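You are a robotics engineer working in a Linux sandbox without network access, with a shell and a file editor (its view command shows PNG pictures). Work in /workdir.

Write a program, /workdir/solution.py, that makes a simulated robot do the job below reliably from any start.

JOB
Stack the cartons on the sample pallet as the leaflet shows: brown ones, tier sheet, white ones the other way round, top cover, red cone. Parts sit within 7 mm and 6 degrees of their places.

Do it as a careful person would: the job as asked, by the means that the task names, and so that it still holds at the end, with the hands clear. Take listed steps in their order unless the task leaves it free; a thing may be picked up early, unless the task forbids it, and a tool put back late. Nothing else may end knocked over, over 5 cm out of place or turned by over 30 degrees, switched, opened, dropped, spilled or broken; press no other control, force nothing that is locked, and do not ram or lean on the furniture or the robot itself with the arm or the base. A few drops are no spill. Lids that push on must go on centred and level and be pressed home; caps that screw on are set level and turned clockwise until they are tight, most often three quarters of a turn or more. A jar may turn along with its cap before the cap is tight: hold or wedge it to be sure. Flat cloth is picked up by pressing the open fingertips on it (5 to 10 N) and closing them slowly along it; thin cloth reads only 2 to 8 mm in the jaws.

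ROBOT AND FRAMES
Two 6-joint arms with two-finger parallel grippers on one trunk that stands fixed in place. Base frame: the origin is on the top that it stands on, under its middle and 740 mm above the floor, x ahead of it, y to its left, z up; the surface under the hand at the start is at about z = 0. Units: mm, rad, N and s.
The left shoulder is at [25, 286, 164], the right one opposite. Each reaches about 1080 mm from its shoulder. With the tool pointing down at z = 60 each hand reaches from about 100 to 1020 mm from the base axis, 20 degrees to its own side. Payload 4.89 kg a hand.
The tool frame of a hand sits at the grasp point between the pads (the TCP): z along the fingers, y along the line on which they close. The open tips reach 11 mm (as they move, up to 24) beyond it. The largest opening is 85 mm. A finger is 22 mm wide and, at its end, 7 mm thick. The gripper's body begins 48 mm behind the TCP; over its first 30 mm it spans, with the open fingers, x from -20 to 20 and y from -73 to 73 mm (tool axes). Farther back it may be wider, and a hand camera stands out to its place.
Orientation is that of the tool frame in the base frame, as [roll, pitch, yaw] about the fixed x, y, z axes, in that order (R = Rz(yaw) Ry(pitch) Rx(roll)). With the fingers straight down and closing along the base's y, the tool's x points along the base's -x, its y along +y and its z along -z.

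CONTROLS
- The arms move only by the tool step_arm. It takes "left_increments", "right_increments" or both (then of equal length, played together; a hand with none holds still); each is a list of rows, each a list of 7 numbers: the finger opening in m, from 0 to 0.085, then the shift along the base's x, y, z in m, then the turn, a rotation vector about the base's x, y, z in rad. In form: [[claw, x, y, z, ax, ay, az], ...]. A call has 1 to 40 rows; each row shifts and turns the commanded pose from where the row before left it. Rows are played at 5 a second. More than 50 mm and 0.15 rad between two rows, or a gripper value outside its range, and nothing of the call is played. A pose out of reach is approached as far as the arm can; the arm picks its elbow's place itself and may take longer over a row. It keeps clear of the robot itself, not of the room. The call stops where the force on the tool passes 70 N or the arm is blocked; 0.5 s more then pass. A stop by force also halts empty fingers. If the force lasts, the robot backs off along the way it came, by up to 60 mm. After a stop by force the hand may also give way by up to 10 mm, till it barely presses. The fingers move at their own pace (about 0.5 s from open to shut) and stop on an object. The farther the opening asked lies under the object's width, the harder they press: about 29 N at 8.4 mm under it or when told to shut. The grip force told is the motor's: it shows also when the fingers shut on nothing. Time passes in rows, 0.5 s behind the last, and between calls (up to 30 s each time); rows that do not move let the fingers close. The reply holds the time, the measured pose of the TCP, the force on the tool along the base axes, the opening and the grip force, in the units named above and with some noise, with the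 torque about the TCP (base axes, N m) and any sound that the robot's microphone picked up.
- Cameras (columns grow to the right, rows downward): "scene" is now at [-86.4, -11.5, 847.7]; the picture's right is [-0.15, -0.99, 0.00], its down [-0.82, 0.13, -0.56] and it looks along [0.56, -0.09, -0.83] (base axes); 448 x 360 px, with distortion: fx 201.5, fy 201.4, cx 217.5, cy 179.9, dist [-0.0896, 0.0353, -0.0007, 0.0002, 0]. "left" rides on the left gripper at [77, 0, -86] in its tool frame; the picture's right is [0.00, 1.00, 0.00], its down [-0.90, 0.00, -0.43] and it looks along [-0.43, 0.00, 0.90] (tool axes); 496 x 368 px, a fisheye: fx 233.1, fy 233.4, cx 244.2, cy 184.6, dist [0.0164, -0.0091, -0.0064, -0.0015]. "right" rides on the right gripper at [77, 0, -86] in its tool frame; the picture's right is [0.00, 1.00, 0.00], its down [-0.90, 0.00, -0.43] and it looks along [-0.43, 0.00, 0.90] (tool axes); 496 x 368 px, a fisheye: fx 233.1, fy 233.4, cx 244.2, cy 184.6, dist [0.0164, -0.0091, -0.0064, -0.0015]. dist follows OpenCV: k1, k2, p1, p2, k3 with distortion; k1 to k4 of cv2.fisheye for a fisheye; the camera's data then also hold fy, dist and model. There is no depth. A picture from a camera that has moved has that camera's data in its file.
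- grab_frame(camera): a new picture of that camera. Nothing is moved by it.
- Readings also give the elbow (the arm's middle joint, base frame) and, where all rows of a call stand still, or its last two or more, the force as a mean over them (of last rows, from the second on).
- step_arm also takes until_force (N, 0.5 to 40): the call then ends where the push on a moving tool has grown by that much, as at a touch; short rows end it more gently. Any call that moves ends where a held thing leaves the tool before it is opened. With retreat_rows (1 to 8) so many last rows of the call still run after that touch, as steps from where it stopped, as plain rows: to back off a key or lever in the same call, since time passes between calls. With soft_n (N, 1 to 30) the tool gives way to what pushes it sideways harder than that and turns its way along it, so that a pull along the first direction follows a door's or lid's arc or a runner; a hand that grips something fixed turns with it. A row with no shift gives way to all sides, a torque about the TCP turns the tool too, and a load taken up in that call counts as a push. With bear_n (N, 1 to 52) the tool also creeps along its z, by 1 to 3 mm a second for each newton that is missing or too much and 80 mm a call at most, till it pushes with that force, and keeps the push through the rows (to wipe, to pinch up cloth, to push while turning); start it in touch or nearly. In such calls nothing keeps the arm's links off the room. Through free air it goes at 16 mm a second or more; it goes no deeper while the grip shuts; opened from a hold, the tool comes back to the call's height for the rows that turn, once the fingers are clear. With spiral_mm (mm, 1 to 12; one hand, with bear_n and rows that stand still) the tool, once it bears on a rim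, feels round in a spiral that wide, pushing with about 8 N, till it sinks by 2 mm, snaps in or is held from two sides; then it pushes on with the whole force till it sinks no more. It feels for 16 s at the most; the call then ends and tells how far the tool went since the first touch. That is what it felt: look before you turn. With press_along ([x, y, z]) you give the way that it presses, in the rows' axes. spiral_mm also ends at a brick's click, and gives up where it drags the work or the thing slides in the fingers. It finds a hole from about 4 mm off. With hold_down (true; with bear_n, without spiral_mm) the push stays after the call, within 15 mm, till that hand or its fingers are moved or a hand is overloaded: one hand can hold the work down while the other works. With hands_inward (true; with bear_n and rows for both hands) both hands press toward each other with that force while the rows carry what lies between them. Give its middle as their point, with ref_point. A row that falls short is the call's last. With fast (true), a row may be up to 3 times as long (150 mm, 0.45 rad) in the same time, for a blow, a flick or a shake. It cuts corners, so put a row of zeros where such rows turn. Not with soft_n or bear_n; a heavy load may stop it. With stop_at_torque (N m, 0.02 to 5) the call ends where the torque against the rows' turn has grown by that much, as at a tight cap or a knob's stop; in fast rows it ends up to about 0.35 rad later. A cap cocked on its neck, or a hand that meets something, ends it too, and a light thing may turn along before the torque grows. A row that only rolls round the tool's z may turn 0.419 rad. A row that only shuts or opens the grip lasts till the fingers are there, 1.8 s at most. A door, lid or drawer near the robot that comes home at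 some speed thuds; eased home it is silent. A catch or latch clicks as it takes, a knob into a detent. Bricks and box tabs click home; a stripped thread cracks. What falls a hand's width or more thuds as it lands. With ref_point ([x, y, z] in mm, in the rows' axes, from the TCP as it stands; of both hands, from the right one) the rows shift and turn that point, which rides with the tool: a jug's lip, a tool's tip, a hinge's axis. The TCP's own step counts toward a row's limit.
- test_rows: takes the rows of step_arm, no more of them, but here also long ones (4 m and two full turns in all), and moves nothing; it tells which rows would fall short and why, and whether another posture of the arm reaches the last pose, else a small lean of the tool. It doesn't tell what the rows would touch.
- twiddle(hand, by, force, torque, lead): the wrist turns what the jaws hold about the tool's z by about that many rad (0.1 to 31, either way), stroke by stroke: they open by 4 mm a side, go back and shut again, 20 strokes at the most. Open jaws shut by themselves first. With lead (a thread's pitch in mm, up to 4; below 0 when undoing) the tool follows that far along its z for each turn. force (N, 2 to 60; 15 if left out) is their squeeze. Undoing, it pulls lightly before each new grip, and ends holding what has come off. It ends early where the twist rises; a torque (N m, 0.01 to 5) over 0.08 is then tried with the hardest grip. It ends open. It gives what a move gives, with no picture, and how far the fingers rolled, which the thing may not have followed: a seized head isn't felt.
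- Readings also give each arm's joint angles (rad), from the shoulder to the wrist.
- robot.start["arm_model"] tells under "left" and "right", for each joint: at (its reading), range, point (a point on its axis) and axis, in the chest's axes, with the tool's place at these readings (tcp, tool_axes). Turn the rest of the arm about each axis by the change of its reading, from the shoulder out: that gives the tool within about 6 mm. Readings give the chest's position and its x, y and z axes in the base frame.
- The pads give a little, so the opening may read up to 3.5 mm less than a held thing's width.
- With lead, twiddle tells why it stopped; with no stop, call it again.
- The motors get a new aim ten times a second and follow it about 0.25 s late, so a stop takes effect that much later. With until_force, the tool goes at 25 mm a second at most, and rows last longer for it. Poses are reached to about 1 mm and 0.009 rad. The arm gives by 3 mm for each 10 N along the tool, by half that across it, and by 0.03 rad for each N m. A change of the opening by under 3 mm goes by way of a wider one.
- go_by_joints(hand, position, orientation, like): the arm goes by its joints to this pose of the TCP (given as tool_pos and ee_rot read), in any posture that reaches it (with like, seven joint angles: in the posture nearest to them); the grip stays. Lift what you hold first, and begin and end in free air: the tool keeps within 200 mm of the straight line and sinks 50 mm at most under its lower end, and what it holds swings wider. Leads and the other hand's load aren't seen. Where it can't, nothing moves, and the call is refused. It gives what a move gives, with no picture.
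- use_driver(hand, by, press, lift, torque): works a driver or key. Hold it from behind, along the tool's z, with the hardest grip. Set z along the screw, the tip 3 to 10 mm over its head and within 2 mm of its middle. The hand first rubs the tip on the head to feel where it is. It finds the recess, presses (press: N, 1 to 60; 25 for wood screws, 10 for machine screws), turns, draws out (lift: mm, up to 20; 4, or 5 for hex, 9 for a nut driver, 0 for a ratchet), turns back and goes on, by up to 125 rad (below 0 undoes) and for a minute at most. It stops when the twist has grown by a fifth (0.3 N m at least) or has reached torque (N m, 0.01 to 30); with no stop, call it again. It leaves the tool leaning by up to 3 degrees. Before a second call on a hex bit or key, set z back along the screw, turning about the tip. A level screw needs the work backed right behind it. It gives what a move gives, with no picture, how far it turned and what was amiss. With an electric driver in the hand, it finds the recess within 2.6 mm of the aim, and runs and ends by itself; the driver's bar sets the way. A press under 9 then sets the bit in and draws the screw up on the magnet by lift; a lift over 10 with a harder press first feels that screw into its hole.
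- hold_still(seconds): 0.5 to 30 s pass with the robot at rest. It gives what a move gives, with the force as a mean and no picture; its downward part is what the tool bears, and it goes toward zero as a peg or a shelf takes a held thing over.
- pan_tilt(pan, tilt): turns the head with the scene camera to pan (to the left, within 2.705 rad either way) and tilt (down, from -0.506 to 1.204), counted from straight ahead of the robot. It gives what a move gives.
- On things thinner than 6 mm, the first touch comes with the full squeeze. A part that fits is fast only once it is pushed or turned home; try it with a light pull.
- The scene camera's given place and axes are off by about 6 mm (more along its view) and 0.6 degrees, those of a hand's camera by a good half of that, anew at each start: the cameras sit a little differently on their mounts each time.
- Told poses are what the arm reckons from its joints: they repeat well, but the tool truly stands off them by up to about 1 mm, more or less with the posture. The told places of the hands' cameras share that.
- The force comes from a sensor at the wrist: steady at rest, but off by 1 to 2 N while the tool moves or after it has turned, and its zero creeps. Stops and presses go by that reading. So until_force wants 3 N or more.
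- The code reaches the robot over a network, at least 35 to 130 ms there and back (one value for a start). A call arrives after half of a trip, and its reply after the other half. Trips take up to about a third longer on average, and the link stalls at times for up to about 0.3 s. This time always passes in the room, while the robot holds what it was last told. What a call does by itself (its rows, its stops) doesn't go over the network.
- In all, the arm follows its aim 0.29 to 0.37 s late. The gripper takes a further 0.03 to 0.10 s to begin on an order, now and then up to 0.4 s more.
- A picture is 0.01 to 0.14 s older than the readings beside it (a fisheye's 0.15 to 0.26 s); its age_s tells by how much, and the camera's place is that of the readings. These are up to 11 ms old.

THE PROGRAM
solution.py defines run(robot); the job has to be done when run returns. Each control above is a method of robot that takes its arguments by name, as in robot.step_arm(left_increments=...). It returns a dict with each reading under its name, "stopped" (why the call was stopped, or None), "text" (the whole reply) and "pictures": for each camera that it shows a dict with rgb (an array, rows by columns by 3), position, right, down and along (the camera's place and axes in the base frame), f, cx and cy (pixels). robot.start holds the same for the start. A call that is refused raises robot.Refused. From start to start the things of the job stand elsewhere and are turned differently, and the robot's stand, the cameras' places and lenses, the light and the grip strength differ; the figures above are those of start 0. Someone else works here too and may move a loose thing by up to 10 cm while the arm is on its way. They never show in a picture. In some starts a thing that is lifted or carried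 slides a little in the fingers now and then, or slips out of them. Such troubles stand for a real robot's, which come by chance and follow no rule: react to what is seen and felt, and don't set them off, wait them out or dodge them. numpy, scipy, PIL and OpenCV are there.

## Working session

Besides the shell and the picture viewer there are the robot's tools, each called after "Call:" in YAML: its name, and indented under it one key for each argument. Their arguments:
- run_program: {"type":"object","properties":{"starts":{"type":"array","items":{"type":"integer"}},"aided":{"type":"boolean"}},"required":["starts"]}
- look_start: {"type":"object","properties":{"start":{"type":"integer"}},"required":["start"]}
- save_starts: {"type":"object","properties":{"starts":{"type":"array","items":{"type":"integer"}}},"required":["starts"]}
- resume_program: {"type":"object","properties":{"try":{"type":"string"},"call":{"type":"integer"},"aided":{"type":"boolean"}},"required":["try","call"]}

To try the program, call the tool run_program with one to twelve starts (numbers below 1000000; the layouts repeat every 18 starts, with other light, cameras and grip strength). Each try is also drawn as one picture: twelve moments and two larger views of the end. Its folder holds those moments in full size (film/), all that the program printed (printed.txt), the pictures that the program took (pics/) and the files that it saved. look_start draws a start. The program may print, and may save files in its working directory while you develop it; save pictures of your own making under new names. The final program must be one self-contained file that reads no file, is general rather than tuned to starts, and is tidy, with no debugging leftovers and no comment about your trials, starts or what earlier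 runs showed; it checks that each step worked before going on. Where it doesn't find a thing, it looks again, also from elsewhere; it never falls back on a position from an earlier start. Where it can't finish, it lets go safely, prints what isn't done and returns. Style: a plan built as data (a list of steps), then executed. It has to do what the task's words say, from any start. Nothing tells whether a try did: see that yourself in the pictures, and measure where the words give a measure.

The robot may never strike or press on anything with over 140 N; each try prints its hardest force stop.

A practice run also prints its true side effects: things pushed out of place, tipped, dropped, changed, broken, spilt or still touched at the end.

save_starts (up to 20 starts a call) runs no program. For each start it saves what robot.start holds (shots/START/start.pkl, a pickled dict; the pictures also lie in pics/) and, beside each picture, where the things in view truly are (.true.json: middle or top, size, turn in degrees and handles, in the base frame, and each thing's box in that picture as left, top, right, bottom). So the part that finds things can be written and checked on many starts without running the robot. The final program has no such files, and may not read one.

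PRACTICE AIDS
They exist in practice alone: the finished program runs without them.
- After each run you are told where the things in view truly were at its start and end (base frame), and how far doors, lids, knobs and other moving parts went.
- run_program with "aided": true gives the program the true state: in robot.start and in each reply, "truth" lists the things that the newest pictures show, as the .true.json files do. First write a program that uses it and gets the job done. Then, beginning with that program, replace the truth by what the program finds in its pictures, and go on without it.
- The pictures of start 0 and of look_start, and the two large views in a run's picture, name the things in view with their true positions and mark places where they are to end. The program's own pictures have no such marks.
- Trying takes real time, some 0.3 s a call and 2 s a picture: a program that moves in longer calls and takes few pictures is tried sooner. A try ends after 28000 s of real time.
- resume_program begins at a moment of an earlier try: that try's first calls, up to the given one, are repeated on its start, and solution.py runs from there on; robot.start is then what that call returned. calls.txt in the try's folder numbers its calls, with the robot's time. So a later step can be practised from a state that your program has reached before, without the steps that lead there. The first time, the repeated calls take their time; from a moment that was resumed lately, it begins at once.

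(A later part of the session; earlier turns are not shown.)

Call:
run_program:
  starts: [169,170,171,172,173,174,175,176,177,178,179,180]

```text
start 169: the program ran to its end; ended at 573 s after 280 calls; force stops 0; side effects: none; picture: runs/053_start169/film.png
truly, at the start (base frame, mm): pourer carton middle [459.0, -594.0, 28.0], turned -56.0 degrees; pourer carton middle [674.0, -54.0, 28.0], turned -71.0 degrees; pourer carton middle [659.0, -379.0, 28.0], turned -160.0 degrees; pourer carton middle [668.0, 66.0, 28.0], turned -176.0 degrees; seal carton middle [635.0, 184.0, 28.0], turned -168.0 degrees; seal carton middle [640.0, -500.0, 28.0], turned 176.0 degrees; seal carton middle [605.0, 344.0, 28.0], turned -110.0 degrees; seal carton middle [615.0, -658.0, 28.0], turned -64.0 degrees; small tier sheet middle [465.0, -385.0, 20.0], turned 90.0 degrees; top cover middle [433.0, 77.0, 12.0], turned 35.0 degrees; warning cone middle [359.0, 277.0, 35.0], turned 168.0 degrees; sample pallet middle [520.0, -150.0, 18.0], turned 90.0 degrees; leaflet middle [175.0, -81.0, 133.0], turned 96.0 degrees
truly, at the end (base frame, mm): pourer carton middle [493.0, -208.0, 64.0], turned 0.0 degrees; pourer carton middle [463.0, -123.0, 64.0], turned 90.0 degrees; seal carton middle [465.0, -177.0, 123.0], turned -90.0 degrees; seal carton middle [493.0, -94.0, 123.0], turned -180.0 degrees; seal carton middle [547.0, -207.0, 123.0], turned 0.0 degrees; small tier sheet middle [520.0, -151.0, 93.0], turned 90.0 degrees; top cover middle [520.0, -150.0, 142.0], turned 90.0 degrees; warning cone middle [519.0, -150.0, 188.0], turned 180.0 degrees
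Upset: the brown carton is not where it was
Done: the pallet is stacked.

start 170: the program ran to its end; ended at 517 s after 267 calls; force stops 0; side effects: none; picture: runs/053_start170/film.png
truly, at the start (base frame, mm): pourer carton middle [674.0, -378.0, 28.0], turned -154.0 degrees; pourer carton middle [639.0, 26.0, 28.0], turned 4.0 degrees; pourer carton middle [381.0, -202.0, 28.0], turned 81.0 degrees; pourer carton middle [630.0, 106.0, 28.0], turned 176.0 degrees; seal carton middle [703.0, 218.0, 28.0], turned -65.0 degrees; seal carton middle [668.0, -475.0, 28.0], turned -177.0 degrees; seal carton middle [536.0, 302.0, 28.0], turned -121.0 degrees; seal carton middle [507.0, -546.0, 28.0], turned 6.0 degrees; small tier sheet middle [465.0, -385.0, 20.0], turned 90.0 degrees; top cover middle [442.0, 67.0, 12.0], turned 85.0 degrees; warning cone middle [399.0, 215.0, 35.0], turned -76.0 degrees; sample pallet middle [520.0, -150.0, 18.0], turned 90.0 degrees
truly, at the end (base frame, mm): pourer carton middle [493.0, -208.0, 64.0], turned -180.0 degrees; pourer carton middle [463.0, -123.0, 64.0], turned -90.0 degrees; seal carton middle [464.0, -176.0, 123.0], turned -90.0 degrees; seal carton middle [494.0, -93.0, 123.0], turned 180.0 degrees; seal carton middle [547.0, -206.0, 123.0], turned 0.0 degrees; small tier sheet middle [521.0, -151.0, 93.0], turned 90.0 degrees; top cover middle [521.0, -150.0, 142.0], turned 90.0 degrees; warning cone middle [520.0, -150.0, 188.0], turned -90.0 degrees
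Done: the pallet is stacked.

start 171: the program ran to its end; ended at 595 s after 290 calls; force stops 0; side effects: none; picture: runs/053_start171/film.png
truly, at the start (base frame, mm): pourer carton middle [637.0, -318.0, 28.0], turned 178.0 degrees; pourer carton middle [683.0, -157.0, 28.0], turned -86.0 degrees; pourer carton middle [642.0, -398.0, 28.0], turned 169.0 degrees; pourer carton middle [657.0, 23.0, 28.0], turned 55.0 degrees; seal carton middle [644.0, 148.0, 28.0], turned -5.0 degrees; seal carton middle [673.0, -490.0, 28.0], turned 172.0 degrees; seal carton middle [691.0, 307.0, 28.0], turned -62.0 degrees; seal carton middle [473.0, -527.0, 28.0], turned 3.0 degrees; small tier sheet middle [465.0, -385.0, 20.0], turned 90.0 degrees; top cover middle [349.0, 86.0, 12.0], turned -97.0 degrees; warning cone middle [520.0, 312.0, 35.0], turned -143.0 degrees; sample pallet middle [520.0, -150.0, 18.0], turned 90.0 degrees
truly, at the end (base frame, mm): pourer carton middle [493.0, -207.0, 64.0], turned -180.0 degrees; pourer carton middle [463.0, -123.0, 64.0], turned -90.0 degrees; seal carton middle [464.0, -177.0, 123.0], turned 90.0 degrees; seal carton middle [546.0, -207.0, 123.0], turned 180.0 degrees; seal carton middle [493.0, -93.0, 123.0], turned 0.0 degrees; small tier sheet middle [520.0, -150.0, 93.0], turned 90.0 degrees; top cover middle [521.0, -151.0, 142.0], turned -90.0 degrees; warning cone middle [520.0, -150.0, 188.0], turned 180.0 degrees; leaflet middle [219.0, -246.0, 133.0], turned 92.0 degrees
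Upset: stopped in row 16 (left hand): the held thing left the tool; the commanded pose is now the measured one
Done: the pallet is stacked.

start 172: the program ran to its end; ended at 590 s after 283 calls; force stops 0; side effects: none; picture: runs/053_start172/film.png
truly, at the start (base frame, mm): pourer carton middle [675.0, -290.0, 28.0], turned 83.0 degrees; pourer carton middle [683.0, -147.0, 28.0], turned 106.0 degrees; pourer carton middle [657.0, -482.0, 28.0], turned -177.0 degrees; pourer carton middle [639.0, 12.0, 28.0], turned 168.0 degrees; seal carton middle [659.0, 114.0, 28.0], turned -174.0 degrees; seal carton middle [641.0, -676.0, 28.0], turned -38.0 degrees; seal carton middle [675.0, 201.0, 28.0], turned 171.0 degrees; seal carton middle [511.0, -617.0, 28.0], turned 83.0 degrees; small tier sheet middle [465.0, -435.0, 20.0], turned 90.0 degrees; top cover middle [381.0, 227.0, 12.0], turned 4.0 degrees; warning cone middle [532.0, 157.0, 35.0], turned 133.0 degrees; sample pallet middle [520.0, -200.0, 18.0], turned 90.0 degrees
truly, at the end (base frame, mm): pourer carton middle [492.0, -256.0, 64.0], turned 180.0 degrees; pourer carton middle [463.0, -173.0, 64.0], turned 90.0 degrees; seal carton middle [464.0, -226.0, 123.0], turned -90.0 degrees; seal carton middle [493.0, -143.0, 123.0], turned -180.0 degrees; seal carton middle [545.0, -256.0, 123.0], turned -180.0 degrees; small tier sheet middle [520.0, -200.0, 93.0], turned 90.0 degrees; top cover middle [520.0, -200.0, 142.0], turned 90.0 degrees; warning cone middle [520.0, -199.0, 188.0], turned 180.0 degrees
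Upset: the brown carton is not where it was
Done: the pallet is stacked.

start 173: the program ran to its end; ended at 586 s after 290 calls; force stops 0; side effects: none; picture: runs/053_start173/film.png
truly, at the start (base frame, mm): pourer carton middle [554.0, -690.0, 28.0], turned 154.0 degrees; pourer carton middle [657.0, -205.0, 28.0], turned -101.0 degrees; pourer carton middle [434.0, -593.0, 28.0], turned 3.0 degrees; pourer carton middle [665.0, 8.0, 28.0], turned 116.0 degrees; seal carton middle [556.0, 180.0, 28.0], turned 179.0 degrees; seal carton middle [608.0, -474.0, 28.0], turned 84.0 degrees; seal carton middle [641.0, 353.0, 28.0], turned -175.0 degrees; seal carton middle [671.0, -711.0, 28.0], turned 104.0 degrees; small tier sheet middle [465.0, -435.0, 20.0], turned 90.0 degrees; top cover middle [438.0, 20.0, 12.0], turned 162.0 degrees; warning cone middle [389.0, 184.0, 35.0], turned 88.0 degrees; sample pallet middle [520.0, -200.0, 18.0], turned 90.0 degrees; leaflet middle [181.0, -96.0, 133.0], turned 96.0 degrees
truly, at the end (base frame, mm): pourer carton middle [493.0, -256.0, 64.0], turned 180.0 degrees; pourer carton middle [463.0, -173.0, 64.0], turned 90.0 degrees; seal carton middle [464.0, -227.0, 123.0], turned -90.0 degrees; seal carton middle [493.0, -144.0, 123.0], turned 180.0 degrees; seal carton middle [547.0, -257.0, 123.0], turned 180.0 degrees; small tier sheet middle [520.0, -200.0, 93.0], turned 90.0 degrees; top cover middle [520.0, -201.0, 142.0], turned -90.0 degrees; warning cone middle [518.0, -199.0, 188.0], turned 90.0 degrees
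Upset: stopped in row 8 (right hand): the held thing left the tool; the commanded pose is now the measured one
Done: the pallet is stacked.

start 174: the program ran to its end; ended at 551 s after 284 calls; force stops 0; side effects: none; picture: runs/053_start174/film.png
truly, at the start (base frame, mm): pourer carton middle [689.0, -231.0, 28.0], turned -170.0 degrees; pourer carton middle [677.0, -121.0, 28.0], turned 81.0 degrees; pourer carton middle [666.0, -361.0, 28.0], turned -92.0 degrees; pourer carton middle [669.0, 96.0, 28.0], turned 173.0 degrees; seal carton middle [644.0, 215.0, 28.0], turned -172.0 degrees; seal carton middle [643.0, -467.0, 28.0], turned 171.0 degrees; seal carton middle [678.0, -7.0, 28.0], turned -15.0 degrees; seal carton middle [473.0, -551.0, 28.0], turned 21.0 degrees; small tier sheet middle [465.0, -385.0, 20.0], turned 90.0 degrees; top cover middle [398.0, 262.0, 12.0], turned 41.0 degrees; warning cone middle [646.0, 318.0, 35.0], turned 10.0 degrees; sample pallet middle [520.0, -150.0, 18.0], turned 90.0 degrees; clipboard middle [120.0, -650.0, 9.0], turned 96.0 degrees
truly, at the end (base frame, mm): pourer carton middle [463.0, -123.0, 64.0], turned 90.0 degrees; pourer carton middle [492.0, -206.0, 64.0], turned 180.0 degrees; seal carton middle [493.0, -94.0, 123.0], turned 180.0 degrees; seal carton middle [545.0, -207.0, 123.0], turned 180.0 degrees; seal carton middle [463.0, -178.0, 123.0], turned 90.0 degrees; small tier sheet middle [519.0, -151.0, 93.0], turned 90.0 degrees; top cover middle [520.0, -150.0, 142.0], turned 90.0 degrees; warning cone middle [520.0, -150.0, 188.0], turned 0.0 degrees
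Upset: the brown carton is not where it was
Done: the pallet is stacked.

start 175: the program ran to its end; ended at 504 s after 267 calls; force stops 0; side effects: none; picture: runs/053_start175/film.png
truly, at the start (base frame, mm): pourer carton middle [691.0, -267.0, 28.0], turned -97.0 degrees; pourer carton middle [687.0, -74.0, 28.0], turned 81.0 degrees; pourer carton middle [454.0, -552.0, 28.0], turned 37.0 degrees; pourer carton middle [653.0, 100.0, 28.0], turned -104.0 degrees; seal carton middle [571.0, 403.0, 28.0], turned -15.0 degrees; seal carton middle [645.0, -467.0, 28.0], turned -169.0 degrees; seal carton middle [649.0, 268.0, 28.0], turned 157.0 degrees; seal carton middle [631.0, -606.0, 28.0], turned -25.0 degrees; small tier sheet middle [465.0, -385.0, 20.0], turned 90.0 degrees; top cover middle [462.0, 77.0, 12.0], turned 25.0 degrees; warning cone middle [370.0, 331.0, 35.0], turned -95.0 degrees; sample pallet middle [520.0, -150.0, 18.0], turned 90.0 degrees; leaflet middle [193.0, -82.0, 133.0], turned 84.0 degrees
truly, at the end (base frame, mm): pourer carton middle [463.0, -124.0, 64.0], turned 90.0 degrees; pourer carton middle [493.0, -207.0, 64.0], turned 0.0 degrees; seal carton middle [493.0, -93.0, 123.0], turned 0.0 degrees; seal carton middle [464.0, -178.0, 123.0], turned -90.0 degrees; seal carton middle [547.0, -207.0, 123.0], turned 0.0 degrees; small tier sheet middle [520.0, -151.0, 93.0], turned 90.0 degrees; top cover middle [521.0, -150.0, 142.0], turned 90.0 degrees; warning cone middle [520.0, -150.0, 188.0], turned -90.0 degrees
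Done: the pallet is stacked.

start 176: the program ran to its end; ended at 529 s after 271 calls; force stops 0; side effects: none; picture: runs/053_start176/film.png
truly, at the start (base frame, mm): pourer carton middle [637.0, -296.0, 28.0], turned -178.0 degrees; pourer carton middle [610.0, 29.0, 28.0], turned -94.0 degrees; pourer carton middle [628.0, -649.0, 28.0], turned 155.0 degrees; pourer carton middle [667.0, -153.0, 28.0], turned -93.0 degrees; seal carton middle [655.0, 137.0, 28.0], turned 170.0 degrees; seal carton middle [629.0, -419.0, 28.0], turned 136.0 degrees; seal carton middle [558.0, 322.0, 28.0], turned 3.0 degrees; seal carton middle [512.0, -595.0, 28.0], turned -91.0 degrees; small tier sheet middle [465.0, -385.0, 20.0], turned 90.0 degrees; top cover middle [454.0, 74.0, 12.0], turned -171.0 degrees; warning cone middle [664.0, 245.0, 35.0], turned 9.0 degrees; leaflet middle [199.0, -164.0, 133.0], turned 91.0 degrees; sample pallet middle [520.0, -150.0, 18.0], turned 90.0 degrees
truly, at the end (base frame, mm): pourer carton middle [463.0, -123.0, 64.0], turned -90.0 degrees; pourer carton middle [493.0, -208.0, 64.0], turned -180.0 degrees; seal carton middle [547.0, -207.0, 123.0], turned -180.0 degrees; seal carton middle [464.0, -177.0, 123.0], turned -89.0 degrees; seal carton middle [493.0, -94.0, 123.0], turned 0.0 degrees; small tier sheet middle [521.0, -150.0, 93.0], turned 90.0 degrees; top cover middle [520.0, -150.0, 142.0], turned -90.0 degrees; warning cone middle [520.0, -151.0, 188.0], turned 0.0 degrees
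Done: the pallet is stacked.

start 177: the program ran to its end; ended at 522 s after 267 calls; force stops 0; side effects: none; picture: runs/053_start177/film.png
truly, at the start (base frame, mm): pourer carton middle [681.0, -271.0, 28.0], turned 107.0 degrees; pourer carton middle [675.0, -124.0, 28.0], turned 101.0 degrees; pourer carton middle [660.0, -402.0, 28.0], turned -170.0 degrees; pourer carton middle [687.0, 272.0, 28.0], turned -2.0 degrees; seal carton middle [624.0, 182.0, 28.0], turned 178.0 degrees; seal carton middle [662.0, -613.0, 28.0], turned 95.0 degrees; seal carton middle [574.0, 380.0, 28.0], turned -70.0 degrees; seal carton middle [410.0, -625.0, 28.0], turned -111.0 degrees; small tier sheet middle [465.0, -385.0, 20.0], turned 90.0 degrees; top cover middle [465.0, 85.0, 12.0], turned 90.0 degrees; warning cone middle [440.0, 291.0, 35.0], turned -76.0 degrees; sample pallet middle [520.0, -150.0, 18.0], turned 90.0 degrees; leaflet middle [248.0, -91.0, 133.0], turned 88.0 degrees
truly, at the end (base frame, mm): pourer carton middle [463.0, -124.0, 64.0], turned 90.0 degrees; pourer carton middle [493.0, -207.0, 64.0], turned -180.0 degrees; seal carton middle [547.0, -207.0, 123.0], turned 180.0 degrees; seal carton middle [493.0, -94.0, 123.0], turned 0.0 degrees; seal carton middle [464.0, -178.0, 123.0], turned 90.0 degrees; small tier sheet middle [521.0, -150.0, 93.0], turned 90.0 degrees; top cover middle [520.0, -150.0, 142.0], turned 90.0 degrees; warning cone middle [519.0, -150.0, 188.0], turned -90.0 degrees
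Done: the pallet is stacked.

start 178: the program ran to its end; ended at 507 s after 267 calls; force stops 0; side effects: none; picture: runs/053_start178/film.png
truly, at the start (base frame, mm): pourer carton middle [619.0, -319.0, 28.0], turned -179.0 degrees; pourer carton middle [716.0, -195.0, 28.0], turned -95.0 degrees; pourer carton middle [662.0, -388.0, 28.0], turned -177.0 degrees; pourer carton middle [674.0, -20.0, 28.0], turned 66.0 degrees; seal carton middle [649.0, 194.0, 28.0], turned -178.0 degrees; seal carton middle [699.0, -491.0, 28.0], turned 88.0 degrees; seal carton middle [594.0, 285.0, 28.0], turned -6.0 degrees; seal carton middle [475.0, -546.0, 28.0], turned -36.0 degrees; small tier sheet middle [465.0, -385.0, 20.0], turned 90.0 degrees; top cover middle [460.0, 112.0, 12.0], turned 27.0 degrees; warning cone middle [639.0, 95.0, 35.0], turned -106.0 degrees; sample pallet middle [520.0, -150.0, 18.0], turned 90.0 degrees; leaflet middle [195.0, -140.0, 133.0], turned 88.0 degrees
truly, at the end (base frame, mm): pourer carton middle [493.0, -206.0, 64.0], turned -180.0 degrees; pourer carton middle [463.0, -123.0, 64.0], turned 90.0 degrees; seal carton middle [463.0, -178.0, 123.0], turned -90.0 degrees; seal carton middle [493.0, -94.0, 123.0], turned 0.0 degrees; seal carton middle [546.0, -206.0, 123.0], turned 0.0 degrees; small tier sheet middle [520.0, -150.0, 93.0], turned 90.0 degrees; top cover middle [520.0, -150.0, 142.0], turned 90.0 degrees; warning cone middle [520.0, -151.0, 188.0], turned -90.0 degrees
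Done: the pallet is stacked.

start 179: the program ran to its end; ended at 510 s after 272 calls; force stops 0; side effects: none; picture: runs/053_start179/film.png
truly, at the start (base frame, mm): pourer carton middle [655.0, -330.0, 28.0], turned -63.0 degrees; pourer carton middle [666.0, 49.0, 28.0], turned -165.0 degrees; pourer carton middle [469.0, -611.0, 28.0], turned -46.0 degrees; pourer carton middle [672.0, -69.0, 28.0], turned -94.0 degrees; seal carton middle [649.0, 378.0, 28.0], turned -161.0 degrees; seal carton middle [652.0, -503.0, 28.0], turned -172.0 degrees; seal carton middle [658.0, 208.0, 28.0], turned -59.0 degrees; seal carton middle [682.0, -601.0, 28.0], turned 175.0 degrees; small tier sheet middle [465.0, -385.0, 20.0], turned 90.0 degrees; top cover middle [480.0, 81.0, 12.0], turned 179.0 degrees; warning cone middle [434.0, 243.0, 35.0], turned -52.0 degrees; sample pallet middle [520.0, -150.0, 18.0], turned 90.0 degrees
truly, at the end (base frame, mm): pourer carton middle [493.0, -207.0, 64.0], turned 0.0 degrees; pourer carton middle [464.0, -124.0, 64.0], turned -90.0 degrees; seal carton middle [493.0, -94.0, 123.0], turned -180.0 degrees; seal carton middle [463.0, -177.0, 123.0], turned -90.0 degrees; seal carton middle [547.0, -208.0, 123.0], turned -180.0 degrees; small tier sheet middle [518.0, -153.0, 93.0], turned 90.0 degrees; top cover middle [521.0, -150.0, 142.0], turned -90.0 degrees; warning cone middle [520.0, -150.0, 188.0], turned 0.0 degrees
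Done: the pallet is stacked.

start 180: the program ran to its end; ended at 498 s after 267 calls; force stops 0; side effects: none; picture: runs/053_start180/film.png
truly, at the start (base frame, mm): pourer carton middle [681.0, -215.0, 28.0], turned -113.0 degrees; pourer carton middle [643.0, -36.0, 28.0], turned 169.0 degrees; pourer carton middle [632.0, -372.0, 28.0], turned -149.0 degrees; pourer carton middle [657.0, 75.0, 28.0], turned -177.0 degrees; seal carton middle [624.0, 147.0, 28.0], turned -1.0 degrees; seal carton middle [645.0, -499.0, 28.0], turned 44.0 degrees; seal carton middle [597.0, 301.0, 28.0], turned -150.0 degrees; seal carton middle [648.0, -663.0, 28.0], turned -131.0 degrees; small tier sheet middle [465.0, -435.0, 20.0], turned 90.0 degrees; top cover middle [392.0, 40.0, 12.0], turned 171.0 degrees; warning cone middle [350.0, 225.0, 35.0], turned -56.0 degrees; sample pallet middle [520.0, -200.0, 18.0], turned 90.0 degrees; leaflet middle [252.0, -318.0, 133.0], turned 94.0 degrees
truly, at the end (base frame, mm): pourer carton middle [463.0, -173.0, 64.0], turned 90.0 degrees; pourer carton middle [493.0, -255.0, 64.0], turned -180.0 degrees; seal carton middle [464.0, -225.0, 123.0], turned 90.0 degrees; seal carton middle [494.0, -144.0, 123.0], turned 180.0 degrees; seal carton middle [547.0, -256.0, 123.0], turned -180.0 degrees; small tier sheet middle [521.0, -199.0, 93.0], turned 90.0 degrees; top cover middle [521.0, -200.0, 142.0], turned -90.0 degrees; warning cone middle [521.0, -198.0, 188.0], turned 0.0 degrees; leaflet middle [251.0, -319.0, 133.0], turned 94.0 degrees
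Done: the pallet is stacked.
```

```bash
cd /workdir && cmp solution.py runs/053_start180/solution.py && echo same && python3 - <<'E'
import glob,json,cv2,numpy as np
tiles=[]
for d in sorted(glob.glob('runs/053_*')):
    J=[(f,json.load(open(f))) for f in sorted(glob.glob(d+'/pics/*.json')) if 'true' not in f and 'scene' not in f]
    def last(z):
        c=[f for f,j in J if abs(j['position'][2]-z-86)<2.0 and np.hypot(j['position'][0]-520,j['position'][1]+175)<125]
        return c[-1].replace('.json','.png')
    ims=[cv2.imread(last(z))[40:300,118:378] for z in (191,250)]+[cv2.imread(J[-1][0].replace('.json','.png'))[70:330,118:378]]
    t=np.hstack([cv2.resize(i,(200,200),interpolation=cv2.INTER_AREA) for i in ims]); cv2.putText(t,d[-3:],(2,16),0,0.6,(255,0,0),2); tiles.append(t)
cv2.imwrite('dev/t.png',np.vstack([np.hstack(tiles[i:i+3]) for i in range(0,12,3)]))
E
```

```text
same
```

View /workdir/dev/t.png

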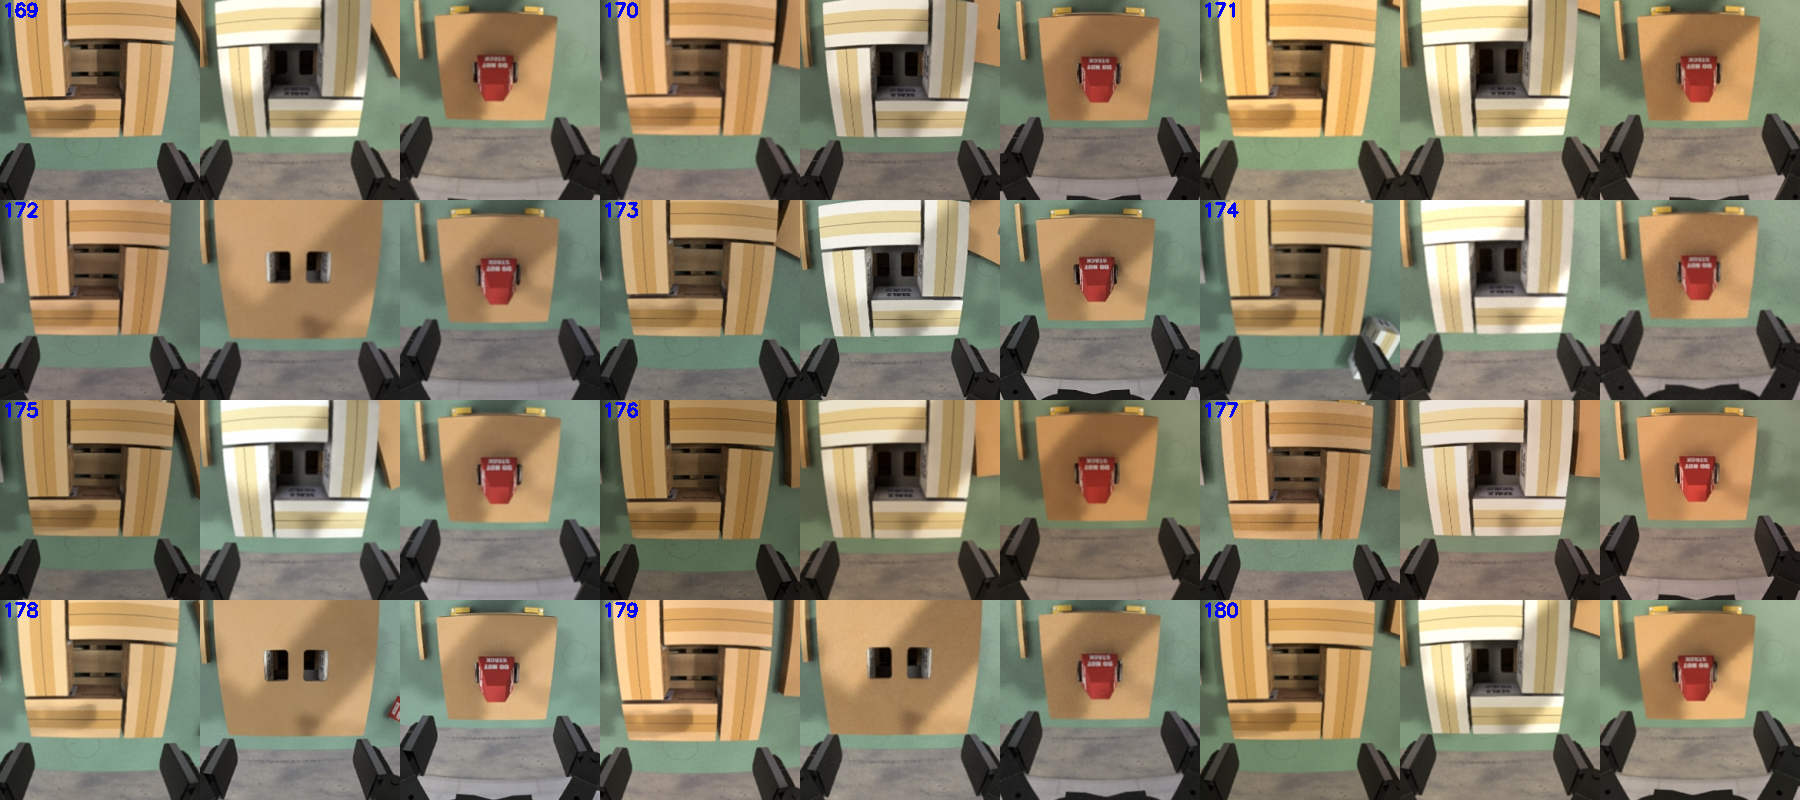

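```bash
cd /workdir && python3 - <<'E'
import glob,json,cv2,numpy as np
def load(s): return [(f,json.load(open(f))) for f in sorted(glob.glob(f'runs/053_start{s}/pics/*.json')) if 'true' not in f and 'scene' not in f]
def im(f,s):
    t=cv2.imread(f.replace('.json','.png')); cv2.putText(t,str(s),(2,20),0,0.7,(0,255,255),2); return t
T=[]
for s in (172,178,179):
    c=[f for f,j in load(s) if abs(j['position'][2]-337.5)<4 and np.hypot(j['position'][0]-520,j['position'][1]+175)<125]
    T.append(im(c[-2],s))
for s in (171,173):
    J=load(s); yaw=[np.arctan2(j['right'][1],j['right'][0]) for f,j in J]; z=[j['position'][2] for f,j in J]
    d=(np.diff(yaw)+np.pi)%(2*np.pi)-np.pi
    k=[i for i in range(len(d)-1) if abs(d[i]-1.6)<.05 and abs(d[i+1]-1.6)<.05 and abs(z[i]-z[i+1])<5]
    T.append(im(J[k[0]+1][0],s))
T.append(T[0]*0)
cv2.imwrite('dev/t.png',np.vstack([np.hstack(T[:3]),np.hstack(T[3:])]))
E
cmp solution.py dev/core_v8.py
```

```text
(no output)
```

View /workdir/dev/t.png

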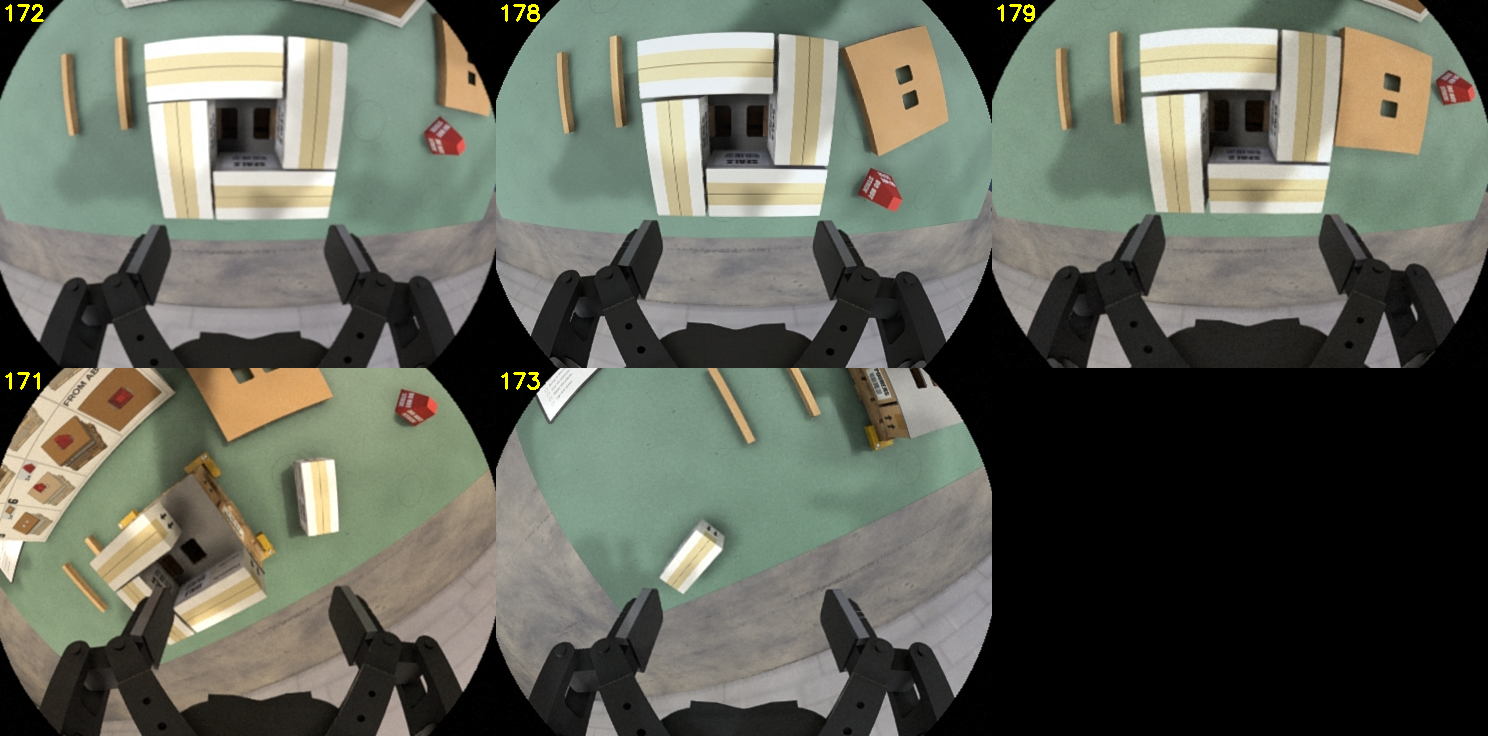

